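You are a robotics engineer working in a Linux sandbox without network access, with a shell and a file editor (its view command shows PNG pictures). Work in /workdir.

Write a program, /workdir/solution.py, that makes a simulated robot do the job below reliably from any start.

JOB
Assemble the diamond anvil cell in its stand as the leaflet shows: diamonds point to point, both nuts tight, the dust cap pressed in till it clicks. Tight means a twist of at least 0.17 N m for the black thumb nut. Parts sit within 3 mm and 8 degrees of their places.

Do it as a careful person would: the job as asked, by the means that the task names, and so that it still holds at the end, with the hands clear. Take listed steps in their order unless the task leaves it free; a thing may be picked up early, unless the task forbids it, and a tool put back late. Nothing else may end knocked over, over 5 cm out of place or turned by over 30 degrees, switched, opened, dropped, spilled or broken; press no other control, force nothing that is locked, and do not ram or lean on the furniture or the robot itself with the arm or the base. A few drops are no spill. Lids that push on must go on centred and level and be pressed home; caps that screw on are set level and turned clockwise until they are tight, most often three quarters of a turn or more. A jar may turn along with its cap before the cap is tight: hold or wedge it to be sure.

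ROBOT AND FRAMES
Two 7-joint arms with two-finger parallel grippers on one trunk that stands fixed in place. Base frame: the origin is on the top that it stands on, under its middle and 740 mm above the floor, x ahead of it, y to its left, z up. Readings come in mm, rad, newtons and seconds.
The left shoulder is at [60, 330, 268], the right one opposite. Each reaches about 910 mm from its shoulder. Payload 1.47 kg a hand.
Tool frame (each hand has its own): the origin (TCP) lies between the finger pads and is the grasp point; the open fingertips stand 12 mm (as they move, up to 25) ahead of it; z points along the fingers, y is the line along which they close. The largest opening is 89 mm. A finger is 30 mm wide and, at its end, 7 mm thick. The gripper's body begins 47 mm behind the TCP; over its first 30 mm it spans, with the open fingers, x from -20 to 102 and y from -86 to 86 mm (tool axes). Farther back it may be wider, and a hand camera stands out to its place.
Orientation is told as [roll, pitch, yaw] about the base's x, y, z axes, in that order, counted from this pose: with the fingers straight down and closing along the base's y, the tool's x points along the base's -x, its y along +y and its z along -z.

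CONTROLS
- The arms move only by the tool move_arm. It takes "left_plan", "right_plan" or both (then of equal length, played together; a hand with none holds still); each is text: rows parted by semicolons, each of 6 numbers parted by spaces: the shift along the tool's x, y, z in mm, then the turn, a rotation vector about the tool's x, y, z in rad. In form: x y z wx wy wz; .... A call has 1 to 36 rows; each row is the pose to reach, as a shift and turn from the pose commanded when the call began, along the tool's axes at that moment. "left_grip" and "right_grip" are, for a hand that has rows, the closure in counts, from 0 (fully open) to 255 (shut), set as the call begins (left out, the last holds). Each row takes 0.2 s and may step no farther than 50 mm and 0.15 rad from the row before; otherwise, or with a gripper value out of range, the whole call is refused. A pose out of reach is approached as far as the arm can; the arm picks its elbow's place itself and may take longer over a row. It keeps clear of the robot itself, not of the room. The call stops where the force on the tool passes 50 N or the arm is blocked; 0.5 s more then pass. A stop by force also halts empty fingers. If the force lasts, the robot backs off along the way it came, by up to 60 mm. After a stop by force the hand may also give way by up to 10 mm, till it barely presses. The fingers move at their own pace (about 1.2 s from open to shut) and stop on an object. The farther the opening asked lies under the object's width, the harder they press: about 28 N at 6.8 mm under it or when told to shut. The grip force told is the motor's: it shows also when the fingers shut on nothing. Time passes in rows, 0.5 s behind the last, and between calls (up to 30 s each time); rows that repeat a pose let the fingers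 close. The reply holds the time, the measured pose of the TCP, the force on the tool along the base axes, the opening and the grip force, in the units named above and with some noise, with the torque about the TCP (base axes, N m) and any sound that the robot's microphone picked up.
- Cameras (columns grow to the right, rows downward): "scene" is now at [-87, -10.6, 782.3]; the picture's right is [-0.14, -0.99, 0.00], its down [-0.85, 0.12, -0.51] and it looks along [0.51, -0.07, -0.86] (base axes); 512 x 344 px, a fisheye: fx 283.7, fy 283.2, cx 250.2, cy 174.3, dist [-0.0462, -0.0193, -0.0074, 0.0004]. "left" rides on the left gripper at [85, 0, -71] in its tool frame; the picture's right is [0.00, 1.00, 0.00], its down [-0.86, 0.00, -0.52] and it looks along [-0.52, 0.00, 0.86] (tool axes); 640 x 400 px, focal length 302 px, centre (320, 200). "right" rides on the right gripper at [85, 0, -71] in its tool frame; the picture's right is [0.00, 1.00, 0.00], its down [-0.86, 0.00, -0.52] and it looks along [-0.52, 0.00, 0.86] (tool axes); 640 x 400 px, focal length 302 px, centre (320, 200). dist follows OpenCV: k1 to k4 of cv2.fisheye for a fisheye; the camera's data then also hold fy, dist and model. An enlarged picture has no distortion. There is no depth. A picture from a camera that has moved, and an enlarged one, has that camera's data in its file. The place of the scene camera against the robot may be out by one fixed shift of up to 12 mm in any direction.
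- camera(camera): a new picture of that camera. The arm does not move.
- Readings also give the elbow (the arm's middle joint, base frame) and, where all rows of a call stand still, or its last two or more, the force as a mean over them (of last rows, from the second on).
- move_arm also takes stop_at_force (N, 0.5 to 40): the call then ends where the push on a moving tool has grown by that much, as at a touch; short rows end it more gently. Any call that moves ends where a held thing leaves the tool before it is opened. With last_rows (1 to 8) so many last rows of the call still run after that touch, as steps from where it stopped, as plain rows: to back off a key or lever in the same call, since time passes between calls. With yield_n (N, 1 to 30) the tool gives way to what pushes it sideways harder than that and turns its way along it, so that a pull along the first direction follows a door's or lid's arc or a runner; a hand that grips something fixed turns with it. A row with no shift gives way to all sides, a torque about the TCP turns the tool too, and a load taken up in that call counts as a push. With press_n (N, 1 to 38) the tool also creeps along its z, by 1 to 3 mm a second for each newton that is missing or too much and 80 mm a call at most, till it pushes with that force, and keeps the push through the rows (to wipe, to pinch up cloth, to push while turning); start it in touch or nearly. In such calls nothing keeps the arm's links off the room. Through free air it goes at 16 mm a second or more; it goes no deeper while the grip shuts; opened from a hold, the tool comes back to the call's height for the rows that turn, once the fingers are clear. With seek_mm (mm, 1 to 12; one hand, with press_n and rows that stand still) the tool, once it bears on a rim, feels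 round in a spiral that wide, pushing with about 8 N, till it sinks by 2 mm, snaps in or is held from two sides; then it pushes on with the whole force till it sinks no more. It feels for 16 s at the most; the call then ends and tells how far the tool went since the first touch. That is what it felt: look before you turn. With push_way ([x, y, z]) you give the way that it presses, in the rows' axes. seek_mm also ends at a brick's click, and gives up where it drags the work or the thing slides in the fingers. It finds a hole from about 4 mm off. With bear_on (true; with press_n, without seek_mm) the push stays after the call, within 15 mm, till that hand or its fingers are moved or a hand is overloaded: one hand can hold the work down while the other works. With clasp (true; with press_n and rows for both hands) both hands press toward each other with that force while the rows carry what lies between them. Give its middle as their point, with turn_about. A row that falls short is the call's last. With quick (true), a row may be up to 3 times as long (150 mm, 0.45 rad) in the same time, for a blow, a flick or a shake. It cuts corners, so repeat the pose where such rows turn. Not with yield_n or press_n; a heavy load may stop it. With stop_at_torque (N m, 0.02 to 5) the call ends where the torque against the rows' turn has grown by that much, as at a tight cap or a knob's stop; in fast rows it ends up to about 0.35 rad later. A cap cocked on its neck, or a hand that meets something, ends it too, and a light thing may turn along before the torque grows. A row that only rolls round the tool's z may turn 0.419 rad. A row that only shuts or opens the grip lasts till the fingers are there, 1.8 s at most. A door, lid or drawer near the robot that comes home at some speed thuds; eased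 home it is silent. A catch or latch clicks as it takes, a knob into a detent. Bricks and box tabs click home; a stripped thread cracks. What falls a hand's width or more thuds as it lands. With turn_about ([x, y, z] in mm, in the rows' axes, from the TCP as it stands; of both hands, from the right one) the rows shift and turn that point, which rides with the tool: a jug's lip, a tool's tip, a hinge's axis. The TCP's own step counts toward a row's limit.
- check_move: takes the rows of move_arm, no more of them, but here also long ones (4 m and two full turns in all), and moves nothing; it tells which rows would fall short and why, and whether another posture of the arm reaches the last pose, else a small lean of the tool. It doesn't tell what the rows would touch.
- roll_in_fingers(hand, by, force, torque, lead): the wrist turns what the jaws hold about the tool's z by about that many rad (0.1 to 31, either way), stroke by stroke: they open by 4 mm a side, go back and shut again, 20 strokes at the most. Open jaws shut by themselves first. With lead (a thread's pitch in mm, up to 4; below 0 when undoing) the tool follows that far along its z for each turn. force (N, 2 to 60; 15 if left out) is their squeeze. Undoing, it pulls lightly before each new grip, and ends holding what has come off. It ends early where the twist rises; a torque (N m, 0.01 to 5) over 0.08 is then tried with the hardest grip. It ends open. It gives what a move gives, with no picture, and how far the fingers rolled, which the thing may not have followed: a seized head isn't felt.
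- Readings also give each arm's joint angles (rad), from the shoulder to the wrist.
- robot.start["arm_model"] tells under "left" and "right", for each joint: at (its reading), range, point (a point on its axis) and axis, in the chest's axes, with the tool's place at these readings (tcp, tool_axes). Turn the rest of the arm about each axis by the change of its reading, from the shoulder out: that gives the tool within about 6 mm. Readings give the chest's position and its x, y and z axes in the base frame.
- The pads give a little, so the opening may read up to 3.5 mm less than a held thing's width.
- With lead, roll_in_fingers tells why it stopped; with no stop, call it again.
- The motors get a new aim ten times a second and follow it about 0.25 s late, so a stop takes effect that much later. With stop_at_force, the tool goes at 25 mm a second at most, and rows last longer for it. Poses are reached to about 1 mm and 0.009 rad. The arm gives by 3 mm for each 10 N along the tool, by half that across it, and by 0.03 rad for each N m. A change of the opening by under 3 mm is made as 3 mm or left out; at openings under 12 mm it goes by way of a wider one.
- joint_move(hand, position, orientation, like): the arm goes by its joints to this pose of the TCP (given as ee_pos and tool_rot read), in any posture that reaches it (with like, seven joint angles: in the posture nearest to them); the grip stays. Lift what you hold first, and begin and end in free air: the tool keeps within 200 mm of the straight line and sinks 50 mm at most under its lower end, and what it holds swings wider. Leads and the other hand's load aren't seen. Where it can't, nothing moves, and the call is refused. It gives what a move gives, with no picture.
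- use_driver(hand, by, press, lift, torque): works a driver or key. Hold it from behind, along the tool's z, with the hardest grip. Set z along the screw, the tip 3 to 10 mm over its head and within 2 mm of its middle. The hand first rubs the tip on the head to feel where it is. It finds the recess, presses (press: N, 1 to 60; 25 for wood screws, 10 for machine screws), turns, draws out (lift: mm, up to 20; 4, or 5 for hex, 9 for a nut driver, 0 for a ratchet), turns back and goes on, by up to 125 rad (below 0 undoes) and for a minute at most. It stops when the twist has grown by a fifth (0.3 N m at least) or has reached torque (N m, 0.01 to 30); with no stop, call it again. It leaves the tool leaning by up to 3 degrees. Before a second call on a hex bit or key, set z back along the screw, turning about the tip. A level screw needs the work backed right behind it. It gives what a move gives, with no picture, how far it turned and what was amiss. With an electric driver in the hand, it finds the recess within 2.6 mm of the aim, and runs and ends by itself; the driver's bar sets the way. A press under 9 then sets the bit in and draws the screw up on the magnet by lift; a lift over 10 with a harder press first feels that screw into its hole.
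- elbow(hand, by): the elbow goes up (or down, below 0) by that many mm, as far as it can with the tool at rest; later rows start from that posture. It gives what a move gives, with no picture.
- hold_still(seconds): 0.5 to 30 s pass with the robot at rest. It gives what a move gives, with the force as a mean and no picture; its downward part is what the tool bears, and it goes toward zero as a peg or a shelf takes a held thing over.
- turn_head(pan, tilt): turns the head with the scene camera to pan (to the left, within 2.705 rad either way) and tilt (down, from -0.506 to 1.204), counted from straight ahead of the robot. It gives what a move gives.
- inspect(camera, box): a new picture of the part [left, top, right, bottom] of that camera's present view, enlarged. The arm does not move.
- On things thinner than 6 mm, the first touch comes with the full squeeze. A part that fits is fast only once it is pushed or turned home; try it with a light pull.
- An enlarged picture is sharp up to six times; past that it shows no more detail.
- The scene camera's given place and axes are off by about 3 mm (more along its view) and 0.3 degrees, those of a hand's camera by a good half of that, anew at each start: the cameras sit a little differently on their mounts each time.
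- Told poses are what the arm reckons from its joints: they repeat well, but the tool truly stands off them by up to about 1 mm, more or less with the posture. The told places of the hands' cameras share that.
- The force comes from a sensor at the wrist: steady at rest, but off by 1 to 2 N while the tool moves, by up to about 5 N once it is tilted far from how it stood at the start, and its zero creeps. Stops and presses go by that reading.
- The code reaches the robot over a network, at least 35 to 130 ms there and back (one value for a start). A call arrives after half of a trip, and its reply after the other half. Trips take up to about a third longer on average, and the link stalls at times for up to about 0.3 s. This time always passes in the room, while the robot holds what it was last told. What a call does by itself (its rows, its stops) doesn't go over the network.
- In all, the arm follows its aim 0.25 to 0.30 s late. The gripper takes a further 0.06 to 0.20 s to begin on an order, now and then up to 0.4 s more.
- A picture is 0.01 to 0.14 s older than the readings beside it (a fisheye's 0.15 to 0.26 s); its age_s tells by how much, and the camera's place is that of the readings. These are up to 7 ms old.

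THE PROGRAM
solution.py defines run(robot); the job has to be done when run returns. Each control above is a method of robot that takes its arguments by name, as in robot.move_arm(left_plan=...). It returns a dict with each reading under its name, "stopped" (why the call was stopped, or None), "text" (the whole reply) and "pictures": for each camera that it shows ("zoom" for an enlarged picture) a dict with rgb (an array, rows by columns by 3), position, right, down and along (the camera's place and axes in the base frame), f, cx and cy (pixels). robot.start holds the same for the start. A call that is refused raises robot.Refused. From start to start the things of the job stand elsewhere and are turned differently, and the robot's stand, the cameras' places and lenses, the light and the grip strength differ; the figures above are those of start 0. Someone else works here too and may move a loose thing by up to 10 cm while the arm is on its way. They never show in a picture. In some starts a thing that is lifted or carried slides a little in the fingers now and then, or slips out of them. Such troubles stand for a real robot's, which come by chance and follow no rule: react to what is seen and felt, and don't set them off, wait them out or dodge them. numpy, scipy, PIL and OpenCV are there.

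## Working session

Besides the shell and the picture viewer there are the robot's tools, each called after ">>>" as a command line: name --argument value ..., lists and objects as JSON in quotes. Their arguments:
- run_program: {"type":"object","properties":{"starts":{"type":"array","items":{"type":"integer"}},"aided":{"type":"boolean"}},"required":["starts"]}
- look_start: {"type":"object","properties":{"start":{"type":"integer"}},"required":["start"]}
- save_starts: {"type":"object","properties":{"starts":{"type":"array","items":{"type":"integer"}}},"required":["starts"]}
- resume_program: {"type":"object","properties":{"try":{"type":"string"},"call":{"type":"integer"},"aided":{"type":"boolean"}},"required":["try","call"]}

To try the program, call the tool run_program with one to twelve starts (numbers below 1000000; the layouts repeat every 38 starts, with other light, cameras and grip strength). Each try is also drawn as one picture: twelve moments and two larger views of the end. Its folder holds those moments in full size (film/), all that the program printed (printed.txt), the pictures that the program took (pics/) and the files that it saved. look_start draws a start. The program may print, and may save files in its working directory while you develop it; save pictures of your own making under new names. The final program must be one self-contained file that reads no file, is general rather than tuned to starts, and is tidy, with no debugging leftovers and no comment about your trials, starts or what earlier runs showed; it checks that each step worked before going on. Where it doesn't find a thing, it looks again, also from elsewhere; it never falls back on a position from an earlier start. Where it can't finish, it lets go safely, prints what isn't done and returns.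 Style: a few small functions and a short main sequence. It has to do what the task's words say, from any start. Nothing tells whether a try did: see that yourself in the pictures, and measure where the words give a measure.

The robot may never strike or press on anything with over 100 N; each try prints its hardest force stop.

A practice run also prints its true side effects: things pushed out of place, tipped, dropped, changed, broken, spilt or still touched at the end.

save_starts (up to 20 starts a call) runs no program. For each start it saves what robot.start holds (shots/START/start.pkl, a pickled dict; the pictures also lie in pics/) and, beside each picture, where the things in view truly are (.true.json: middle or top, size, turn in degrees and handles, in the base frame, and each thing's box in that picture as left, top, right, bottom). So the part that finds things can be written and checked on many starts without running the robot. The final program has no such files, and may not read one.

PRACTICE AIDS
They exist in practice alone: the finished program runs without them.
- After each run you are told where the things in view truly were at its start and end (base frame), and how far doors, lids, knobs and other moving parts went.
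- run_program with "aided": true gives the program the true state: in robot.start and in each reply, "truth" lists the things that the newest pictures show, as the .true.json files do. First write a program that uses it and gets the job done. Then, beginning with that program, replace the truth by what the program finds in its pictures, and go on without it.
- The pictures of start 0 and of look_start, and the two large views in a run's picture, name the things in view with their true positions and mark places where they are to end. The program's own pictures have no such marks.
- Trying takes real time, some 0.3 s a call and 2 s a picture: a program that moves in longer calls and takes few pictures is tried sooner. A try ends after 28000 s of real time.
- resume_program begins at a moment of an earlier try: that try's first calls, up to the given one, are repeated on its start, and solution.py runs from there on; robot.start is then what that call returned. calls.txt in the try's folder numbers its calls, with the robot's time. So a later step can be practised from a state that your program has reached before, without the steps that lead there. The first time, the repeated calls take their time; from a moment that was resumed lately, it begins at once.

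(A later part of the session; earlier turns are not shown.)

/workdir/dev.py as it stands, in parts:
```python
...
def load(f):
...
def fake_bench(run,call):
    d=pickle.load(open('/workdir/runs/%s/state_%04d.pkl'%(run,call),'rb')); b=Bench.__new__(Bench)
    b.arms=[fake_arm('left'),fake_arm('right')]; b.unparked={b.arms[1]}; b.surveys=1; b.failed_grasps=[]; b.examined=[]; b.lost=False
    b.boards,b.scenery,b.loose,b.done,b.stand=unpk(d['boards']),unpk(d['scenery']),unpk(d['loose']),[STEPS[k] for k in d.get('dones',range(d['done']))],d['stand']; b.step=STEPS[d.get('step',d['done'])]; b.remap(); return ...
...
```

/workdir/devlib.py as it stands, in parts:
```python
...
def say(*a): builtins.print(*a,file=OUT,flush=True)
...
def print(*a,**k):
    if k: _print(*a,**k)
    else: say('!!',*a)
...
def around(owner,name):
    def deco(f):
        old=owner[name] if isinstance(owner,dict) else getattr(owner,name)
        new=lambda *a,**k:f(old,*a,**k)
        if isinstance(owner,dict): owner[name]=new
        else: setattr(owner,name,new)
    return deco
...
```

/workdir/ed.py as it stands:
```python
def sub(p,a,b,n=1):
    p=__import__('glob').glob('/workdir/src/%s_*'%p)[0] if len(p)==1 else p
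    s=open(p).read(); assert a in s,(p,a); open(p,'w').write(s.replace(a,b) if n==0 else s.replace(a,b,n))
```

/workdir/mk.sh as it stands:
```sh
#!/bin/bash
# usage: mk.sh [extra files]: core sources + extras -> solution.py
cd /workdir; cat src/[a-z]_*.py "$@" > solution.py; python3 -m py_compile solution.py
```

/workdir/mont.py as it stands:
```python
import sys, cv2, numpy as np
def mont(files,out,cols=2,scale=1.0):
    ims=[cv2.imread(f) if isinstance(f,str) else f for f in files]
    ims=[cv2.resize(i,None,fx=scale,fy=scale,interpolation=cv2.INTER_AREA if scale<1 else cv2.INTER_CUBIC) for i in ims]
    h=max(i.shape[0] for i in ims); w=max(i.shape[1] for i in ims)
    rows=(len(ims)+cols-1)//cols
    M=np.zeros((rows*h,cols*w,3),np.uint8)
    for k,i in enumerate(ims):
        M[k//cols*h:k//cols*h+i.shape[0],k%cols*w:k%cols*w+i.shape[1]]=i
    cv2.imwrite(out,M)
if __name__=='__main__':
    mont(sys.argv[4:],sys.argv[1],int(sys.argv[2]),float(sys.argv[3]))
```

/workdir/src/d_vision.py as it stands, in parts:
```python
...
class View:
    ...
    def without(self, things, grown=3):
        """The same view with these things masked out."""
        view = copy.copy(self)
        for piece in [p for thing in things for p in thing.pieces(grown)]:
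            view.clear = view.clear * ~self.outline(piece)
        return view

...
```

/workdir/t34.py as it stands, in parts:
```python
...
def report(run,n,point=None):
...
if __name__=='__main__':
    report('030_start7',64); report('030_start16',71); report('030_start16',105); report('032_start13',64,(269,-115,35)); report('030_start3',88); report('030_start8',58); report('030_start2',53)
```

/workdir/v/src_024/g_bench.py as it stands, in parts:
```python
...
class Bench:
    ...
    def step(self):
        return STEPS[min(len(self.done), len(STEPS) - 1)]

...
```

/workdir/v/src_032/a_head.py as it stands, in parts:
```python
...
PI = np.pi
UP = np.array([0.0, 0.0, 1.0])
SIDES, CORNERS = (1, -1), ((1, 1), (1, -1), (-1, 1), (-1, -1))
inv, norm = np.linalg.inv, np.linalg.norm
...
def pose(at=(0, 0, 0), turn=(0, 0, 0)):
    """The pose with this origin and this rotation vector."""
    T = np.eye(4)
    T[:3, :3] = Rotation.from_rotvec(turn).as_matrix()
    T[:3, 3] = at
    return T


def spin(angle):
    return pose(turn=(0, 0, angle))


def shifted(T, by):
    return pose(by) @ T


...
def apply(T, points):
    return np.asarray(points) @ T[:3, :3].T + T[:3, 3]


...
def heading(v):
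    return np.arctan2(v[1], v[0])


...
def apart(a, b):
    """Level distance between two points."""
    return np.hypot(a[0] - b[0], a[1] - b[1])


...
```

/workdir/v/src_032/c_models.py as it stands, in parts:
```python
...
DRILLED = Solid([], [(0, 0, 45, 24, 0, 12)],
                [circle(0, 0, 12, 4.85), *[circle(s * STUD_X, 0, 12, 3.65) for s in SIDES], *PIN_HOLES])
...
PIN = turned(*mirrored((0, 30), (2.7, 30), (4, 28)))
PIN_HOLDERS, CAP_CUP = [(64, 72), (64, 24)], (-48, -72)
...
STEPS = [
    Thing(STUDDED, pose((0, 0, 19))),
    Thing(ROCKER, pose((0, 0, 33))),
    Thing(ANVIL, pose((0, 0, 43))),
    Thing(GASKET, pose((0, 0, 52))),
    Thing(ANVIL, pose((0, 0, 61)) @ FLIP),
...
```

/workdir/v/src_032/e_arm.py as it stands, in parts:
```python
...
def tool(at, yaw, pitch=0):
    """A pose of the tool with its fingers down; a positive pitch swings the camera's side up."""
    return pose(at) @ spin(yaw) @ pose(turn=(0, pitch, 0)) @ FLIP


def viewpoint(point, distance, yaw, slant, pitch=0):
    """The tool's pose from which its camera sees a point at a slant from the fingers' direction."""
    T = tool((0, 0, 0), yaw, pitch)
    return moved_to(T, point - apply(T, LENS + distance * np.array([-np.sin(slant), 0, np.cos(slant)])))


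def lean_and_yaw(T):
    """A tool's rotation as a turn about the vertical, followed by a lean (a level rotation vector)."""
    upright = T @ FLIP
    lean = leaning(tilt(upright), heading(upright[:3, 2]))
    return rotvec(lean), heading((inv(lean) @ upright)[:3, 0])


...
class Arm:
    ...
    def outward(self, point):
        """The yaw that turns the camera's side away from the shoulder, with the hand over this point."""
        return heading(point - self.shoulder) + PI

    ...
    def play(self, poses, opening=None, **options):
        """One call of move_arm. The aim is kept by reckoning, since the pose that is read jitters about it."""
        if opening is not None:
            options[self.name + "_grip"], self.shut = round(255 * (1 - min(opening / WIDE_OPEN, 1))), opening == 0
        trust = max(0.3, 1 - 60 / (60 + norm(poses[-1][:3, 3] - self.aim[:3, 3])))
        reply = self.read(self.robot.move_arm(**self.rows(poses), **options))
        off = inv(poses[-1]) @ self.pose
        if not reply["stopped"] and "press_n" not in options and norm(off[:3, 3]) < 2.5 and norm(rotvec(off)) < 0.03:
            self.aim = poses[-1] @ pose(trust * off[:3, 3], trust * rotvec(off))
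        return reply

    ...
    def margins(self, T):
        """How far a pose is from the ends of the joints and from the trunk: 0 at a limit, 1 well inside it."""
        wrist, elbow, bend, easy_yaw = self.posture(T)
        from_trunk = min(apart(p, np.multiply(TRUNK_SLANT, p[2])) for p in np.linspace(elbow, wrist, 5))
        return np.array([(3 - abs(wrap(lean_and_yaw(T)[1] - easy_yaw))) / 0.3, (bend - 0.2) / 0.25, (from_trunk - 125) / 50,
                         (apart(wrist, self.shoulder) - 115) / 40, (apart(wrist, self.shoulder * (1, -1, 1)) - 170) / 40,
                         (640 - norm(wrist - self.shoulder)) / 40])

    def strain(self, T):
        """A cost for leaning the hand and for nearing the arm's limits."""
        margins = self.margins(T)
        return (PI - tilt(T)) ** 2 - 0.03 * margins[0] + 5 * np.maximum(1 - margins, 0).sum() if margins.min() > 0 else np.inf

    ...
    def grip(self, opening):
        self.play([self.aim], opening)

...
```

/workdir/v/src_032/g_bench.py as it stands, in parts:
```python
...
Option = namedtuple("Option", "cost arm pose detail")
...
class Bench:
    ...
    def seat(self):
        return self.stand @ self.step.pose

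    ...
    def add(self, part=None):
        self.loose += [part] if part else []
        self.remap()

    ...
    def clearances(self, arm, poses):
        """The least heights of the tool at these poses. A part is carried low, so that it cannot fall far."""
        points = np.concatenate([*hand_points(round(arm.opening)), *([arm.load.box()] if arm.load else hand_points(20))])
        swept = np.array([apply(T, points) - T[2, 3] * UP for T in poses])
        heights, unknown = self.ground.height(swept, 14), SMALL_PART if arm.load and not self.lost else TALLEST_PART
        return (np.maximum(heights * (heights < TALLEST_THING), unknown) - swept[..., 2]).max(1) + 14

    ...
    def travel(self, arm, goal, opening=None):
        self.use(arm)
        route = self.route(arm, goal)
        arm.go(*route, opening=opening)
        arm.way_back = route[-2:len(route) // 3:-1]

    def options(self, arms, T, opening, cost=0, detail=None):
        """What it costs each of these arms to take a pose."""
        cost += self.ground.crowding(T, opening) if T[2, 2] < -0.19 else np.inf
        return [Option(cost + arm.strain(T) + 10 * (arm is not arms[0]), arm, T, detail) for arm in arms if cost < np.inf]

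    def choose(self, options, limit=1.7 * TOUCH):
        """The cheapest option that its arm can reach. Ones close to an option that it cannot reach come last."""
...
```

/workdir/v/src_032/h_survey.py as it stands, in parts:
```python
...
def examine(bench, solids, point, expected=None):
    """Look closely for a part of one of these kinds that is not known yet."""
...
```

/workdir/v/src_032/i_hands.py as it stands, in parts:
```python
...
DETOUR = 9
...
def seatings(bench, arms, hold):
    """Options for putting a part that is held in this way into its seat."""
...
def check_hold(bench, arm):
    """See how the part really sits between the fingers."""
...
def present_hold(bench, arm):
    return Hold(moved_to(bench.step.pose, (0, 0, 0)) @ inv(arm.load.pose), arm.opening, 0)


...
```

View /workdir/v/a.png

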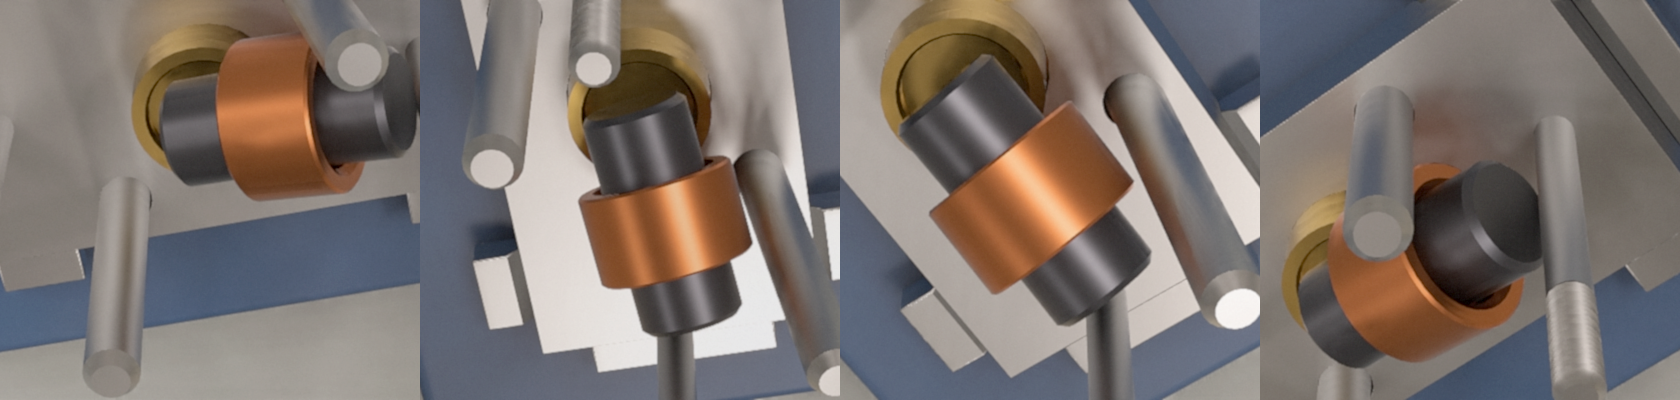

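```bash
cd /workdir && for s in 14 15 16; do grep -B5 -A2 seek runs/032_start$s/log.txt | sed -E "s/ +/ /g; s/move_arm //; s/'stopped': 'stopped in[^']*',?//; s/the (right|left) tool went since the first touch/went/" | cut -c1-140 | grep -v '^ insert.*XXX'; done | head -48
```

```text
 insert right cost 0.5 [ 288. -163.7 58.6] lean [-0.3 -0.1] yaw 170 0s
 in hand k21 [-0.1 0.5 -0.7] [-0. -0.1 -0. ] err [-0.1 -0.3 0.1] true t0 ROCKER:84/0.84
 stand k22 [ 0. -0.5 0. ] -0.10
 insert right cost 1.0 [ 288.2 -163.8 57.9] lean [-0.3 -0.2] yaw 170 0s
 #212 {'stop_at_force': 4} [288.3, -163.6, 60.4] F [-0.8, 0.2, 0.1] w 22.0 {'stopped': 'touch'}
 #213 {'press_n': 8, 'seek_mm': 3} [286.3, -163.0, 57.4] F [-0.8, 0.0, 0.4] w 22.0 { 'went': [-2.3, 0.4, -0.2]}
 #214 {'stop_at_force': 4} [286.6, -162.7, 57.4] F [-0.6, 0.1, 0.5] w 22.0 {'stopped': 'touch'}
== step 1 ROCKER call 216 t 415.2 real 760 cpu 98
--
 insert right cost -0.2 [ 333.9 -168.5 106.5] lean [-0.1 -0.1] yaw -175 0s
 in hand k49 [0.4 0.2 0.2] [ 0.5 -0.8 -0.2] err [-0.5 -0.8 -1. ] true t1 SPRING:65/0.88
 stand k50 [ 0. -0.8 0. ] -0.16
 insert right cost -0.1 [ 333.1 -169. 106.9] lean [-0.6 -1. ] yaw -176 0s
 #411 {'stop_at_force': 4} [333.1, -168.9, 122.7] F [-0.2, -0.2, -0.5] w 15.5 {'stopped': 'touch'}
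 #412 {'press_n': 8, 'seek_mm': 3} [333.8, -168.0, 101.9] F [-4.1, 4.7, 8.8] w 15.5 {'went': [-0.1, 0.4, -2.0]}
 #413 {'stop_at_force': 4} [333.6, -168.5, 102.2] F [-0.8, 1.8, 1.2] w 15.5 {'stopped': 'touch'}
== step 8 SPRING call 415 t 765.6 real 1229 cpu 138
 insert right cost -0.2 [342.8 -55.6 105.4] lean [-0. 0.] yaw -66 0s
 in hand k48 [ 0.4 -0.4 0.5] [ 0.2 -1. -0.3] err [ 0.1 0.7 -0.8] true t0 SPRING:52/0.76
 stand k49 [0.6 0.7 0. ] -0.50
 insert right cost -0.1 [344. -55.8 105.9] lean [1. 0.2] yaw -67 0s
 #382 {'stop_at_force': 4} [344.6, -55.7, 122.4] F [0.1, 0.3, -0.4] w 15.6 {'stopped': 'touch'}
 #383 {'press_n': 8, 'seek_mm': 3} [344.8, -55.6, 102.8] F [0.6, -0.1, 1.2] w 15.6 { 'went': [0.1, 0.0, -19.0]}
 #384 {'stop_at_force': 4} [344.8, -55.4, 103.0] F [0.6, 0.1, 1.1] w 15.6 {'stopped': 'touch'}
== step 8 SPRING call 386 t 679.3 real 1126 cpu 132
 insert right cost -0.3 [351.6 -81.8 105.2] lean [ 0.1 -0.1] yaw -128 0s
 in hand k48 [ 0.3 -0.5 -0.2] [ 0.2 -0.3 0. ] err [-0.5 0.6 0.3] true t0 SPRING:53/0.81
 stand k49 [0.6 0.9 0. ] -0.12
 insert right cost -0.2 [352.1 -81.5 105. ] lean [ 0.2 -0.4] yaw -128 0s
 #381 {'stop_at_force': 4} [352.7, -81.6, 122.0] F [0.3, -0.6, -0.1] w 15.7 {'stopped': 'touch'}
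 #382 {'press_n': 8, 'seek_mm': 3} [352.3, -81.9, 102.4] F [0.8, -1.1, 1.1] w 14.7 { 'went': [-0.2, -0.5, -19.2]}
 #383 {'stop_at_force': 4} [352.3, -81.8, 102.5] F [0.8, -1.0, 0.9] w 14.7 {'stopped': 'touch'}
== step 8 SPRING call 385 t 696.1 real 1114 cpu 129
--
 insert right cost -0.3 [322.1 -28.9 104.9] lean [ 0.1 -0.2] yaw -114 0s
 in hand k52 [-0.8 -0.3 -0.5] [-0.1 -0.1 0.1] err [0.1 0.5 0.6] true t0 SPRING:42/0.75
 stand k53 [-0.1 0.4 0. ] -0.20
 insert right cost -0.1 [322.7 -27.9 104.4] lean [ 0.2 -0.1] yaw -114 0s
 #410 {'stop_at_force': 4} [322.8, -27.5, 122.0] F [0.5, -0.9, -0.3] w 14.7 {'stopped': 'touch'}
 #411 {'press_n': 8, 'seek_mm': 3} [322.3, -28.4, 103.3] F [-0.7, -1.9, 2.6] w 14.7 { 'went': [-0.7, -1.2, -18.3]}
 #412 {'stop_at_force': 4} [322.4, -28.4, 103.5] F [1.0, -1.0, -0.1] w 14.7 {'stopped': 'touch'}
== step 9 SPRING call 414 t 743.7 real 1188 cpu 133
--
 insert right cost 3.7 [337.5 -45.5 108.3] lean [-28. -10.6] yaw -69 0s
 in hand k66 [-0.3 -0.2 0.6] [-1.2 0.4 -1.6] err [-0.2 0.1 0.3] true t30 CAP:39/0.87
 stand k67 [ 1.1 0.1 -0. ] 0.16
 insert right cost 3.5 [338.7 -44.5 108.7] lean [-28.8 -9.7] yaw -71 0s
 #528 {'stop_at_force': 4} [338.9, -44.5, 113.9] F [1.1, -1.5, 0.1] w 17.5 {'stopped': 'touch'}
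```

```bash
cd /workdir && export OMP_NUM_THREADS=1 OPENBLAS_NUM_THREADS=1 && python3 - <<'E'
from ed import sub
sub('i','''    for pitch, across, deep in product(pitches, (0, 5, -5, 9, -9, 12, -12), (-1, 0, 1, 2, 3.5, 5)):
        T = tool((0, 0, max(high - 5, (low + high) / 2)), 0, pitch) @ pose((across, 0, deep - end))
''','''    places = [tool(max(high - 5, (low + high) / 2) * UP, 0, pitch) for pitch in pitches]
    places += [tool((0, 0, 0), 0, pitch) for pitch in pitches if solid is PIN and 1 < pitch < 2.2]
    for place, across, deep in product(places, (0, 5, -5, 9, -9, 12, -12), (-1, 0, 1, 2, 3.5, 5)):
        T = place @ pose((across, 0, deep - end))
'''.replace('place,','middle,').replace('place @','middle @').replace('places','middles'))
sub('i','''def insert(bench, arm):
    """Carry the held part over the cell, check both in pictures and lower it into its seat."""
    solid, centre = arm.load.solid, bench.stand[:3, 3] + 40 * UP
    _, _, T, turn = bench.choose(seatings(bench, [arm], present_hold(bench, arm)))
    T = viewpoint(centre, 180, lean_and_yaw(T)[1], 0.26)
    bench.travel(arm, shifted(T, max(0, *bench.clearances(arm, [T]) - T[2, 3]) * UP))
    check_hold(bench, arm)
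    view = arm.view(centre, 65).without(arm.held)
''','''def vantages(bench, arm, yaw):
    """Options for seeing the cell with a part in the hand. While the cell is open, the part is kept beside it."""
    height, offsets = (143, [(-39, 0)]) if bench.closed else (120, product((-39, 0, 25), (75, -75)))
    for offset in offsets:
        T = tool(bench.stand[:3, 3] + height * UP, yaw) @ pose((*offset, 0))
        T = shifted(T, max(0, *bench.clearances(arm, [T]) - T[2, 3]) * UP)
        yield Option(arm.strain(T) + (apart(T[:3, 3], arm.pose[:3, 3]) + T[2, 3] + offset[0] / 2) / 50, arm, T, None)


def insert(bench, arm):
    """Carry the held part to the cell, check both in pictures and lower it into its seat."""
    solid = arm.load.solid
    _, _, T, turn = bench.choose(seatings(bench, [arm], present_hold(bench, arm)))
    bench.travel(arm, bench.choose(vantages(bench, arm, lean_and_yaw(T)[1])).pose)
    check_hold(bench, arm)
    view = arm.view(bench.stand[:3, 3] + 40 * UP, 65).without(arm.held)
''')
sub('g','''    def remap(self):''','''    @property
    def closed(self):
        return any(step.solid is DRILLED for step in self.done)

    def remap(self):''')
sub('h',''' for part in bench.loose) or DRILLED in [s.solid for s in bench.done]''',''' for part in bench.loose) or bench.closed''')
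sub('h','''        yield from [*new, *apply(bench.boards[0].pose, [(*holder, 12) for holder in PIN_HOLDERS]), *odd]
''','''        in_cell = [apply(bench.stand, (s * 20, 0, 35)) for s in SIDES if bench.done]
        yield from [*new, *in_cell, *apply(bench.boards[0].pose, [(*holder, 12) for holder in PIN_HOLDERS]), *odd]
''')
sub('h','''                part = examine(bench, family, point)
                bench.examined += [] if part else [(bench.surveys, family, point)]
                bench.add(part)
''','''                bench.examined.append((bench.surveys, family, point))
                if part := examine(bench, family, point):
                    bench.examined.pop()
                    bench.add(part)
''')
sub('i','''    """Options for setting the held part down on a free spot. One that stays on its side must be easy to right from there."""''','''    """Options for setting the held part down on a free spot, from which it must be easy to take or to right."""''')
sub('i','''            lying = option.pose @ inv(hold.pose)
            righting = bench.options([arm], tool(lying[:3, 3] + 32 * UP, heading(lying[:3, 2]) + PI, -0.3), 30)
            later = min([2 * DETOUR, *(o.cost for o in righting)]) if abs(lying[2, 2]) < 0.5 else 0
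            yield option._replace(cost=option.cost + later)''','''            axis = (option.pose @ inv(hold.pose))[:3, 2]
            attitude = (heading(axis) + PI, -0.3) if abs(axis[2]) < 0.5 else (arm.outward(spot), 0)
            later = min([2 * DETOUR, *(o.cost for o in bench.options([arm], tool(spot + 36 * UP, *attitude), 30))])
            yield option._replace(cost=option.cost + later)''')
E
cat > t35.py <<'E'
from t34 import *
report('030_start7',64)
b,part,O=report('032_start17',65)
a=b.arms[1]
for x,y in (172,-225),(190,-200),(200,-170),(166,-289):
    T=tool((x,y,30),a.outward(np.array([x,y,0]))); print(x,y,a.margins(T),a.strain(T))
E
python3 t35.py; ./ev 032_start17 'step 11 NUT' 200 | grep -E 'take_hold|set_down' | tail -8;  ./ev 032_start17 'step 12 CAP' 200 | grep -E 'take_hold|set_down| ex '
```

```text
030_start7 64 PIN [ 362.53 -127.17    4.43] [ 0.66 -0.75 -0.  ] 2790
  direct 1 cost 39 crowd 24 strain 0.0 [ 368.33 -133.75   29.62] lean [23. 20.] phi 60 [ 5.   0.  26.2]
  direct 0 cost 30 crowd 1 strain -0.1 [ 367.02 -132.26   29.74] lean [11. 10.] phi 75 [ 0.   0.  26.2]
  least crowd 1.4910955593677442
032_start17 65 NUT [ 172.06 -225.43    7.68] [-0.01 -0.    1.  ] 8666
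  direct 1 cost 10 crowd 0 strain 0.5 [ 172.06 -225.43   30.58] lean [0. 0.] phi 0 [ 0.   0.  22.9]
  direct 0 cost 9 crowd 0 strain -0.1 [ 179.5  -217.99   30.04] lean [-11.  11.] phi 15 [-4.38  0.   24.32]
  least crowd 0.0
172 -225 [10.    2.13  3.93 -0.94 10.99 14.05] inf
190 -200 [10.    1.27  3.76 -0.18 10.47 13.29] inf
200 -170 [10.    0.93  3.51  0.54  9.86 12.58] 2.3441117952566386
166 -289 [10.    5.53  4.44 -1.93 11.93 15.03] inf
 take_hold right cost 4.4 [ 174.2 -176.2 31.1] lean [0. 0.] yaw -127 hold phi 0 at [ 0. 0. 22.9] w25 direct True 6s
 take_hold right cost 2.5 [ 382.8 -109.8 116.8] lean [-0. 0.] yaw -142 hold phi 0 at [ 0. 0. 22.9] w25 direct True 1s
 take_hold right cost 1.0 [366. -43.9 116.8] lean [0. 0.] yaw -114 hold phi 0 at [ 0. 0. 22.9] w25 direct True 1s
 take_hold right cost 27.0 [ 245.3 -402.2 31.7] lean [ 1.9 14.9] yaw -97 hold phi 90 at [ 2.8 0. 23.5] w18 direct False 1s
 set_down right cost 18.3 [ 272.8 -230.9 39.6] lean [-0. -0.] yaw -75 1s
 take_hold right cost 9.9 [ 274.5 -241.9 38.8] lean [14.4 4. ] yaw 106 hold phi 75 at [-7.7 0. 24.2] w18 direct False 4s
 set_down right cost 5.7 [263.8 -46.3 25.1] lean [-60.6 -35. ] yaw 120 2s
 take_hold right cost 1.2 [274.1 -64.1 38.9] lean [-0. -0.] yaw -81 hold phi 0 at [ 0. 0. 29.3] w18 direct True 1s
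 ex k84 [ 239.5 -398.8 8.6] -> CAP [ 239.6 -398.7 9. ] t90 h-97 err [-0.4 0.3 0. ] true t90
 take_hold right cost 27.0 [ 245.3 -402.2 31.7] lean [ 1.9 14.9] yaw -97 hold phi 90 at [ 2.8 0. 23.5] w18 direct False 1s
 set_down right cost 18.3 [ 272.8 -230.9 39.6] lean [-0. -0.] yaw -75 1s
 ex k85 [ 272. -228.1 17.1] -> CAP [ 270.9 -228.7 17.4] t90 h-74 err [-0.1 -0.7 0.4] true t90
 take_hold right cost 9.9 [ 274.5 -241.9 38.8] lean [14.4 4. ] yaw 106 hold phi 75 at [-7.7 0. 24.2] w18 direct False 4s
 set_down right cost 5.7 [263.8 -46.3 25.1] lean [-60.6 -35. ] yaw 120 2s
 ex k86 [274.3 -64.2 10.3] -> CAP [274.1 -64.1 9.6] t0 h-0 err [ 0.1 -0.1 0.6] true t0
 take_hold right cost 1.2 [274.1 -64.1 38.9] lean [-0. -0.] yaw -81 hold phi 0 at [ 0. 0. 29.3] w18 direct True 1s
 ex k89 [375.3 -76.5 82.1] -> CAP [375.5 -76.6 82.1] t0 h-0 err [-0.5 -0.6 0.1] true t0
```

```bash
cd /workdir && sed -i 's/failed_grasps/spent_grasps/g' src/*.py dev.py && python3 - <<'E'
from ed import sub
sub('i','''    bench.spent_grasps.pop()
''','''    if direct:
        bench.spent_grasps.pop()
''')
E
cat > drop.py <<'E'

RNG=np.random.default_rng(int(time.time()*1000)%2**31); DROPS={}; CUR=[None]; SHIFT=[STEPS[RNG.integers(13)]]
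TRIES=24
@around(Arm,'follow')
def _(old,arm,poses,opening=None):
    if arm.load and len(poses)>6 and DROPS.get(CUR[0],0)>0 and RNG.random()<len(poses)/20:
        DROPS[CUR[0]]-=1; k=int(RNG.integers(1,min(len(poses)-3,30))); w=arm.opening
        arm.play(poses[:k]); arm.play(poses[k:k+4],w+12); arm.grip(0); say('  DROP at',poses[k+1][:3,3])
        return 'dropped'
    return old(arm,poses,opening)
@around(G,'attempt')
def _(old,robot,bench,action):
    CUR[0]=bench.step
    if action is place and bench.step in SHIFT:
        SHIFT.clear(); bench.stand=shifted(bench.stand@spin(.2),(12,-10,0)); bench.remap(); say('!! SHIFT')
    return old(robot,bench,action)
for k in (5+RNG.integers(2),*RNG.choice(13,5,replace=False)): DROPS[STEPS[k]]=1
E
./mk.sh devlib.py drop.py
```

```text
(no output)
```

>>> run_program --starts '[0,1,2,5,8,11,18,19]' --aided true

```text
start 0: the program ran to its end; ended at 290 s after 147 calls; force stops 0; side effects: none; picture: runs/033_start0/film.png
truly, at the start (base frame, mm): blue loading stand middle [307.0, -47.0, 13.0], turned -21.0 degrees; diamond anvil middle [283.0, -191.0, 16.0], turned 90.0 degrees; studded platen middle [245.0, 227.0, 38.0], turned 2.0 degrees; drilled platen middle [254.0, 141.0, 14.0], turned -177.0 degrees; diamond anvil middle [344.0, -237.0, 18.0], turned 89.0 degrees; copper gasket ring middle [268.0, -243.0, 15.0], turned -58.0 degrees; guide pin middle [401.0, -189.0, 38.0], turned 89.0 degrees; blue spring stack middle [450.0, -151.0, 5.0], turned -3.0 degrees; guide pin middle [400.0, -237.0, 38.0], turned 89.0 degrees; blue spring stack middle [358.0, -296.0, 13.0], turned 104.0 degrees; black thumb nut middle [444.0, -359.0, 9.0], turned -132.0 degrees; black thumb nut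 middle [444.0, -313.0, 9.0], turned 9.0 degrees; sponge middle [552.0, -588.0, 126.0]; lint-free cloth middle [358.0, -584.0, 111.0], its own corners [[453.0, -649.0, 111.0], [424.0, -495.0, 112.0], [269.0, -521.0, 113.0], [298.0, -675.0, 111.0]], 100% lying open; sponge middle [662.0, -589.0, 126.0]; anvil cell leaflet middle [599.0, -12.0, 133.0], turned -90.0 degrees
truly, at the end (base frame, mm): blue loading stand middle [307.0, -47.0, 13.0], turned -21.0 degrees; brass rocker middle [250.0, -181.0, 14.0], turned 168.0 degrees; diamond anvil middle [283.0, -191.0, 16.0], turned 90.0 degrees; studded platen middle [245.0, 227.0, 38.0], turned 2.0 degrees; drilled platen middle [254.0, 141.0, 14.0], turned -177.0 degrees; diamond anvil middle [344.0, -237.0, 18.0], turned 89.0 degrees; copper gasket ring middle [268.0, -243.0, 15.0], turned -58.0 degrees; guide pin middle [401.0, -189.0, 38.0], turned 89.0 degrees; guide pin middle [400.0, -237.0, 38.0], turned 89.0 degrees; blue spring stack middle [358.0, -296.0, 13.0], turned 104.0 degrees; red dust cap middle [185.0, -344.0, 9.0], turned 28.0 degrees; platen board middle [355.0, 136.0, 4.0], turned -87.0 degrees; lint-free cloth middle [358.0, -584.0, 111.0], its own corners [[453.0, -649.0, 111.0], [424.0, -495.0, 112.0], [269.0, -521.0, 113.0], [298.0, -675.0, 111.0]], 100% lying open; laundry basket middle [508.0, 342.0, 45.0], turned 179.0 degrees; blue lab t-shirt middle [530.0, 350.0, 48.0], its own corners (two of the hem, then the upper outer ends) [[523.0, 444.0, 8.0], [549.0, 340.0, 6.0], [402.0, 432.0, 16.0], [591.0, 419.0, 5.0]], the middle of its top edge [497.0, 240.0, 8.0], 12% lying open; sponge middle [552.0, -588.0, 126.0]
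CRASH

start 1: the program ran to its end; ended at 287 s after 148 calls; force stops 0; side effects: none; picture: runs/033_start1/film.png
truly, at the start (base frame, mm): blue loading stand middle [344.0, 4.0, 13.0], turned -6.0 degrees; diamond anvil middle [326.0, -166.0, 16.0], turned 90.0 degrees; studded platen middle [377.0, 152.0, 46.0], turned 90.0 degrees; drilled platen middle [208.0, 127.0, 12.0], turned -99.0 degrees; diamond anvil middle [326.0, -214.0, 18.0], turned 90.0 degrees; copper gasket ring middle [207.0, -127.0, 7.0], turned 134.0 degrees; guide pin middle [382.0, -166.0, 38.0], turned 90.0 degrees; blue spring stack middle [321.0, -350.0, 5.0], turned 51.0 degrees; guide pin middle [382.0, -214.0, 38.0], turned 90.0 degrees; blue spring stack middle [428.0, -231.0, 7.0], turned -94.0 degrees; black thumb nut middle [382.0, -262.0, 16.0], turned 90.0 degrees; black thumb nut middle [406.0, -107.0, 8.0], turned -166.0 degrees; anvil board middle [318.0, -238.0, 11.0], turned -90.0 degrees; anvil cell leaflet middle [568.0, -3.0, 133.0], turned -92.0 degrees; lint-free cloth middle [344.0, -561.0, 111.0], its own corners [[439.0, -625.0, 111.0], [409.0, -471.0, 112.0], [254.0, -499.0, 113.0], [284.0, -653.0, 111.0]], 100% lying open; platen board middle [319.0, 152.0, 4.0], turned -90.0 degrees
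truly, at the end (base frame, mm): blue loading stand middle [344.0, 4.0, 13.0], turned -6.0 degrees; brass rocker middle [244.0, -205.0, 14.0], turned 43.0 degrees; diamond anvil middle [326.0, -166.0, 16.0], turned 90.0 degrees; studded platen middle [377.0, 152.0, 46.0], turned 90.0 degrees; drilled platen middle [208.0, 127.0, 12.0], turned -99.0 degrees; diamond anvil middle [326.0, -214.0, 18.0], turned 90.0 degrees; copper gasket ring middle [207.0, -127.0, 7.0], turned 134.0 degrees; guide pin middle [382.0, -166.0, 38.0], turned 90.0 degrees; blue spring stack middle [321.0, -350.0, 5.0], turned 51.0 degrees; guide pin middle [382.0, -214.0, 38.0], turned 90.0 degrees; blue spring stack middle [428.0, -231.0, 7.0], turned -94.0 degrees; black thumb nut middle [382.0, -262.0, 16.0], turned 90.0 degrees; red dust cap middle [222.0, -334.0, 17.0], turned 175.0 degrees; platen board middle [319.0, 152.0, 4.0], turned -90.0 degrees; lint-free cloth middle [344.0, -561.0, 111.0], its own corners [[439.0, -625.0, 111.0], [409.0, -471.0, 112.0], [254.0, -499.0, 113.0], [284.0, -653.0, 111.0]], 100% lying open; anvil cell leaflet middle [568.0, -3.0, 133.0], turned -92.0 degrees
CRASH

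start 2: the program ran to its end; ended at 308 s after 153 calls; force stops 0; side effects: none; picture: runs/033_start2/film.png
truly, at the start (base frame, mm): blue loading stand middle [203.0, -51.0, 13.0], turned 19.0 degrees; brass rocker middle [150.0, -150.0, 11.0], turned 9.0 degrees; studded platen middle [275.0, 156.0, 46.0], turned -88.0 degrees; drilled platen middle [177.0, 176.0, 12.0], turned 41.0 degrees; copper gasket ring middle [156.0, -210.0, 15.0], turned 3.0 degrees; guide pin middle [317.0, -193.0, 38.0], turned 84.0 degrees; blue spring stack middle [363.0, -294.0, 5.0], turned 154.0 degrees; guide pin middle [312.0, -241.0, 38.0], turned 84.0 degrees; black thumb nut middle [349.0, -369.0, 8.0], turned -84.0 degrees; black thumb nut middle [281.0, -338.0, 16.0], turned 98.0 degrees; sponge middle [433.0, -604.0, 126.0]; anvil cell leaflet middle [520.0, -81.0, 133.0], turned -89.0 degrees; lint-free cloth middle [241.0, -583.0, 111.0], its own corners [[329.0, -656.0, 111.0], [314.0, -499.0, 112.0], [157.0, -512.0, 113.0], [172.0, -668.0, 111.0]], 100% lying open; sponge middle [543.0, -614.0, 126.0]; platen board middle [293.0, 118.0, 4.0], turned -94.0 degrees; anvil board middle [246.0, -259.0, 11.0], turned -96.0 degrees
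truly, at the end (base frame, mm): blue loading stand middle [203.0, -51.0, 13.0], turned 19.0 degrees; brass rocker middle [150.0, -150.0, 11.0], turned 9.0 degrees; diamond anvil middle [240.0, -171.0, 16.0], turned 84.0 degrees; studded platen middle [275.0, 156.0, 46.0], turned -88.0 degrees; drilled platen middle [177.0, 176.0, 12.0], turned 41.0 degrees; diamond anvil middle [257.0, -235.0, 18.0], turned 84.0 degrees; copper gasket ring middle [156.0, -210.0, 15.0], turned 3.0 degrees; guide pin middle [317.0, -193.0, 38.0], turned 84.0 degrees; blue spring stack middle [363.0, -294.0, 5.0], turned 154.0 degrees; guide pin middle [312.0, -241.0, 38.0], turned 84.0 degrees; blue spring stack middle [236.0, -356.0, 13.0], turned 62.0 degrees; black thumb nut middle [349.0, -369.0, 8.0], turned -84.0 degrees; black thumb nut middle [281.0, -338.0, 16.0], turned 98.0 degrees; red dust cap middle [76.0, -255.0, 9.0], turned -105.0 degrees; platen board middle [293.0, 118.0, 4.0], turned -94.0 degrees; lint-free cloth middle [241.0, -583.0, 111.0], its own corners [[329.0, -656.0, 111.0], [314.0, -499.0, 112.0], [157.0, -512.0, 113.0], [172.0, -668.0, 111.0]], 100% lying open
CRASH

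start 5: the program ran to its end; ended at 285 s after 148 calls; force stops 0; side effects: none; picture: runs/033_start5/film.png
truly, at the start (base frame, mm): blue loading stand middle [326.0, -126.0, 13.0], turned -130.0 degrees; brass rocker middle [256.0, -280.0, 14.0], turned -95.0 degrees; diamond anvil middle [294.0, -257.0, 16.0], turned 87.0 degrees; studded platen middle [366.0, 75.0, 46.0], turned -166.0 degrees; drilled platen middle [220.0, 55.0, 14.0], turned 27.0 degrees; copper gasket ring middle [300.0, -343.0, 15.0], turned -32.0 degrees; guide pin middle [350.0, -260.0, 38.0], turned 87.0 degrees; blue spring stack middle [389.0, -316.0, 9.0], turned 92.0 degrees; guide pin middle [347.0, -308.0, 38.0], turned 87.0 degrees; blue spring stack middle [294.0, -410.0, 13.0], turned -106.0 degrees; black thumb nut middle [386.0, -409.0, 9.0], turned 130.0 degrees; black thumb nut middle [400.0, -360.0, 12.0], turned 90.0 degrees; anvil cell leaflet middle [541.0, -136.0, 133.0], turned -92.0 degrees; platen board middle [301.0, 60.0, 4.0], turned -94.0 degrees; sponge middle [483.0, -665.0, 126.0]; lint-free cloth middle [290.0, -652.0, 111.0], its own corners [[381.0, -722.0, 111.0], [359.0, -566.0, 112.0], [203.0, -585.0, 113.0], [225.0, -741.0, 111.0]], 100% lying open
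truly, at the end (base frame, mm): blue loading stand middle [326.0, -126.0, 13.0], turned -130.0 degrees; brass rocker middle [256.0, -280.0, 14.0], turned -95.0 degrees; diamond anvil middle [294.0, -257.0, 16.0], turned 87.0 degrees; studded platen middle [366.0, 75.0, 46.0], turned -166.0 degrees; drilled platen middle [220.0, 55.0, 14.0], turned 27.0 degrees; diamond anvil middle [291.0, -305.0, 18.0], turned 87.0 degrees; copper gasket ring middle [300.0, -343.0, 15.0], turned -32.0 degrees; guide pin middle [350.0, -260.0, 38.0], turned 87.0 degrees; blue spring stack middle [389.0, -316.0, 9.0], turned 92.0 degrees; guide pin middle [347.0, -308.0, 38.0], turned 87.0 degrees; blue spring stack middle [294.0, -410.0, 13.0], turned -106.0 degrees; black thumb nut middle [386.0, -409.0, 9.0], turned 130.0 degrees; black thumb nut middle [400.0, -360.0, 12.0], turned 90.0 degrees; red dust cap middle [134.0, -384.0, 9.0], turned 34.0 degrees; platen board middle [301.0, 60.0, 4.0], turned -94.0 degrees; laundry basket middle [480.0, 267.0, 45.0], turned 177.0 degrees
CRASH

start 8: the program ran to its end; ended at 290 s after 148 calls; force stops 0; side effects: none; picture: runs/033_start8/film.png
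truly, at the start (base frame, mm): blue loading stand middle [307.0, -45.0, 13.0], turned -176.0 degrees; diamond anvil middle [287.0, -167.0, 8.0], turned 173.0 degrees; studded platen middle [366.0, 147.0, 46.0], turned 147.0 degrees; drilled platen middle [212.0, 129.0, 14.0], turned -150.0 degrees; copper gasket ring middle [188.0, -213.0, 15.0], turned 64.0 degrees; guide pin middle [339.0, -212.0, 38.0], turned 84.0 degrees; blue spring stack middle [366.0, -388.0, 7.0], turned -115.0 degrees; guide pin middle [335.0, -260.0, 38.0], turned 84.0 degrees; blue spring stack middle [319.0, -171.0, 5.0], turned -161.0 degrees; black thumb nut middle [351.0, -296.0, 16.0], turned 82.0 degrees; black thumb nut middle [325.0, -355.0, 16.0], turned 84.0 degrees; sponge middle [455.0, -622.0, 126.0]; sponge middle [565.0, -633.0, 126.0]; lint-free cloth middle [263.0, -601.0, 111.0], its own corners [[351.0, -674.0, 111.0], [336.0, -518.0, 112.0], [179.0, -530.0, 113.0], [194.0, -687.0, 111.0]], 100% lying open; anvil cell leaflet middle [537.0, -116.0, 133.0], turned -88.0 degrees; platen board middle [307.0, 111.0, 4.0], turned -96.0 degrees
truly, at the end (base frame, mm): blue loading stand middle [307.0, -45.0, 13.0], turned -176.0 degrees; brass rocker middle [159.0, -283.0, 10.0], turned -15.0 degrees; diamond anvil middle [287.0, -167.0, 8.0], turned 173.0 degrees; studded platen middle [366.0, 147.0, 46.0], turned 147.0 degrees; drilled platen middle [212.0, 129.0, 14.0], turned -150.0 degrees; diamond anvil middle [279.0, -254.0, 18.0], turned 84.0 degrees; copper gasket ring middle [188.0, -213.0, 15.0], turned 64.0 degrees; guide pin middle [339.0, -212.0, 38.0], turned 84.0 degrees; blue spring stack middle [366.0, -388.0, 7.0], turned -115.0 degrees; guide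 pin middle [335.0, -260.0, 38.0], turned 84.0 degrees; blue spring stack middle [319.0, -171.0, 5.0], turned -161.0 degrees; black thumb nut middle [351.0, -296.0, 16.0], turned 82.0 degrees; black thumb nut middle [325.0, -355.0, 16.0], turned 84.0 degrees; red dust cap middle [189.0, -390.0, 9.0], turned 174.0 degrees; platen board middle [307.0, 111.0, 4.0], turned -96.0 degrees; laundry basket middle [493.0, 309.0, 45.0], turned 174.0 degrees
CRASH

start 11: the program ran to its end; ended at 298 s after 148 calls; force stops 0; side effects: none; picture: runs/033_start11/film.png
truly, at the start (base frame, mm): blue loading stand middle [303.0, -53.0, 13.0], turned 83.0 degrees; brass rocker middle [143.0, -156.0, 6.0], turned -127.0 degrees; studded platen middle [313.0, 135.0, 46.0], turned 109.0 degrees; drilled platen middle [166.0, 151.0, 14.0], turned 147.0 degrees; copper gasket ring middle [236.0, -279.0, 15.0], turned 36.0 degrees; guide pin middle [318.0, -187.0, 38.0], turned 92.0 degrees; blue spring stack middle [371.0, -371.0, 5.0], turned 177.0 degrees; guide pin middle [319.0, -235.0, 38.0], turned 92.0 degrees; black thumb nut middle [365.0, -323.0, 12.0], turned 83.0 degrees; black thumb nut middle [364.0, -273.0, 11.0], turned -160.0 degrees; sponge middle [486.0, -579.0, 126.0]; anvil cell leaflet middle [508.0, -22.0, 133.0], turned -96.0 degrees; sponge middle [596.0, -576.0, 126.0]; lint-free cloth middle [293.0, -584.0, 111.0], its own corners [[390.0, -644.0, 111.0], [354.0, -491.0, 112.0], [201.0, -524.0, 113.0], [236.0, -677.0, 111.0]], 100% lying open; platen board middle [241.0, 136.0, 4.0], turned -93.0 degrees; anvil board middle [256.0, -261.0, 11.0], turned -88.0 degrees
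truly, at the end (base frame, mm): blue loading stand middle [303.0, -53.0, 13.0], turned 83.0 degrees; brass rocker middle [143.0, -156.0, 6.0], turned -127.0 degrees; diamond anvil middle [212.0, -155.0, 8.0], turned -81.0 degrees; studded platen middle [313.0, 135.0, 46.0], turned 109.0 degrees; drilled platen middle [166.0, 151.0, 14.0], turned 147.0 degrees; diamond anvil middle [263.0, -237.0, 18.0], turned 92.0 degrees; copper gasket ring middle [236.0, -279.0, 15.0], turned 36.0 degrees; guide pin middle [318.0, -187.0, 38.0], turned 92.0 degrees; blue spring stack middle [371.0, -371.0, 5.0], turned 177.0 degrees; guide pin middle [319.0, -235.0, 38.0], turned 92.0 degrees; blue spring stack middle [313.0, -326.0, 13.0], turned 148.0 degrees; black thumb nut middle [365.0, -323.0, 12.0], turned 83.0 degrees; black thumb nut middle [364.0, -273.0, 11.0], turned -160.0 degrees; red dust cap middle [200.0, -401.0, 9.0], turned 72.0 degrees; platen board middle [241.0, 136.0, 4.0], turned -93.0 degrees; lint-free cloth middle [293.0, -584.0, 111.0], its own corners [[390.0, -644.0, 111.0], [354.0, -491.0, 112.0], [201.0, -524.0, 113.0], [236.0, -677.0, 111.0]], 100% lying open
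CRASH

start 18: the program ran to its end; ended at 287 s after 146 calls; force stops 0; side effects: none; picture: runs/033_start18/film.png
truly, at the start (base frame, mm): blue loading stand middle [335.0, -133.0, 13.0], turned 19.0 degrees; diamond anvil middle [278.0, -276.0, 16.0], turned -175.0 degrees; studded platen middle [334.0, 10.0, 46.0], turned -27.0 degrees; drilled platen middle [165.0, -37.0, 11.0], turned 123.0 degrees; diamond anvil middle [295.0, -306.0, 18.0], turned 94.0 degrees; copper gasket ring middle [214.0, -224.0, 11.0], turned -17.0 degrees; guide pin middle [347.0, -254.0, 38.0], turned 94.0 degrees; blue spring stack middle [315.0, -258.0, 13.0], turned -35.0 degrees; guide pin middle [351.0, -302.0, 38.0], turned 94.0 degrees; blue spring stack middle [403.0, -340.0, 5.0], turned -68.0 degrees; black thumb nut middle [400.0, -435.0, 8.0], turned -142.0 degrees; black thumb nut middle [330.0, -435.0, 11.0], turned -12.0 degrees; lint-free cloth middle [340.0, -651.0, 111.0], its own corners [[439.0, -707.0, 111.0], [397.0, -556.0, 112.0], [245.0, -595.0, 113.0], [287.0, -747.0, 111.0]], 100% lying open; anvil cell leaflet middle [547.0, -51.0, 133.0], turned -88.0 degrees; sponge middle [533.0, -638.0, 126.0]; anvil board middle [289.0, -330.0, 11.0], turned -86.0 degrees
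truly, at the end (base frame, mm): blue loading stand middle [335.0, -133.0, 13.0], turned 19.0 degrees; brass rocker middle [193.0, -282.0, 14.0], turned 102.0 degrees; studded platen middle [334.0, 10.0, 46.0], turned -27.0 degrees; drilled platen middle [165.0, -37.0, 11.0], turned 123.0 degrees; diamond anvil middle [295.0, -306.0, 18.0], turned 94.0 degrees; copper gasket ring middle [214.0, -224.0, 11.0], turned -17.0 degrees; guide pin middle [347.0, -254.0, 38.0], turned 94.0 degrees; blue spring stack middle [315.0, -258.0, 13.0], turned -35.0 degrees; platen board middle [264.0, 60.0, 4.0], turned -81.0 degrees; anvil cell leaflet middle [547.0, -51.0, 133.0], turned -88.0 degrees; blue lab t-shirt middle [430.0, 295.0, 48.0], its own corners (two of the hem, then the upper outer ends) [[415.0, 388.0, 8.0], [450.0, 286.0, 6.0], [295.0, 365.0, 16.0], [484.0, 369.0, 5.0]], the middle of its top edge [406.0, 182.0, 8.0], 12% lying open; laundry basket middle [408.0, 285.0, 45.0], turned -176.0 degrees; anvil board middle [289.0, -330.0, 11.0], turned -86.0 degrees; mounting parts cabinet clay drawer middle [722.0, 503.0, 264.0], slid to 0.0 (shut 0.0, open 115.0); mounting parts cabinet magnet bases drawer middle [722.0, 503.0, 330.0], slid to 0.0 (shut 0.0, open 115.0); mounting parts cabinet beam stops drawer middle [722.0, 503.0, 198.0], slid to 0.0 (shut 0.0, open 115.0)
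truly, parts that move: mounting parts cabinet clay drawer slides from 0 (shut) to 115 (open) mm: 0 at the start, 0 to 0 on the way, 0 at the end; mounting parts cabinet magnet bases drawer slides from 0 (shut) to 115 (open) mm: 0 at the start, 0 to 0 on the way, 0 at the end; mounting parts cabinet beam stops drawer slides from 0 (shut) to 115 (open) mm: 0 at the start, 0 to 0 on the way, 0 at the end
CRASH

start 19: the program ran to its end; ended at 282 s after 147 calls; force stops 0; side effects: none; picture: runs/033_start19/film.png
truly, at the start (base frame, mm): blue loading stand middle [279.0, -23.0, 13.0], turned -28.0 degrees; diamond anvil middle [287.0, -130.0, 8.0], turned 8.0 degrees; studded platen middle [339.0, 140.0, 46.0], turned 109.0 degrees; drilled platen middle [215.0, 169.0, 14.0], turned -17.0 degrees; copper gasket ring middle [223.0, -261.0, 15.0], turned 3.0 degrees; guide pin middle [331.0, -172.0, 38.0], turned 89.0 degrees; blue spring stack middle [373.0, -336.0, 7.0], turned -95.0 degrees; guide pin middle [330.0, -220.0, 38.0], turned 89.0 degrees; black thumb nut middle [297.0, -172.0, 16.0], turned 126.0 degrees; black thumb nut middle [280.0, -276.0, 16.0], turned 108.0 degrees; sponge middle [479.0, -572.0, 126.0]; lint-free cloth middle [286.0, -566.0, 111.0], its own corners [[379.0, -632.0, 111.0], [352.0, -477.0, 112.0], [197.0, -502.0, 113.0], [224.0, -657.0, 111.0]], 100% lying open; anvil cell leaflet middle [542.0, -23.0, 133.0], turned -91.0 degrees; sponge middle [589.0, -574.0, 126.0]; platen board middle [270.0, 147.0, 4.0], turned -87.0 degrees; anvil board middle [266.0, -242.0, 11.0], turned -91.0 degrees
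truly, at the end (base frame, mm): blue loading stand middle [279.0, -23.0, 13.0], turned -28.0 degrees; brass rocker middle [190.0, -201.0, 14.0], turned -124.0 degrees; diamond anvil middle [287.0, -130.0, 8.0], turned 8.0 degrees; studded platen middle [339.0, 140.0, 46.0], turned 109.0 degrees; drilled platen middle [215.0, 169.0, 14.0], turned -17.0 degrees; diamond anvil middle [274.0, -218.0, 18.0], turned 89.0 degrees; copper gasket ring middle [223.0, -261.0, 15.0], turned 3.0 degrees; guide pin middle [331.0, -172.0, 38.0], turned 89.0 degrees; blue spring stack middle [373.0, -336.0, 7.0], turned -95.0 degrees; guide pin middle [330.0, -220.0, 38.0], turned 89.0 degrees; blue spring stack middle [276.0, -354.0, 5.0], turned -17.0 degrees; black thumb nut middle [297.0, -172.0, 16.0], turned 126.0 degrees; black thumb nut middle [280.0, -276.0, 16.0], turned 108.0 degrees; red dust cap middle [211.0, -379.0, 9.0], turned -103.0 degrees; platen board middle [270.0, 147.0, 4.0], turned -87.0 degrees; lint-free cloth middle [286.0, -566.0, 111.0], its own corners [[379.0, -632.0, 111.0], [352.0, -477.0, 112.0], [197.0, -502.0, 113.0], [224.0, -657.0, 111.0]], 100% lying open
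CRASH
```

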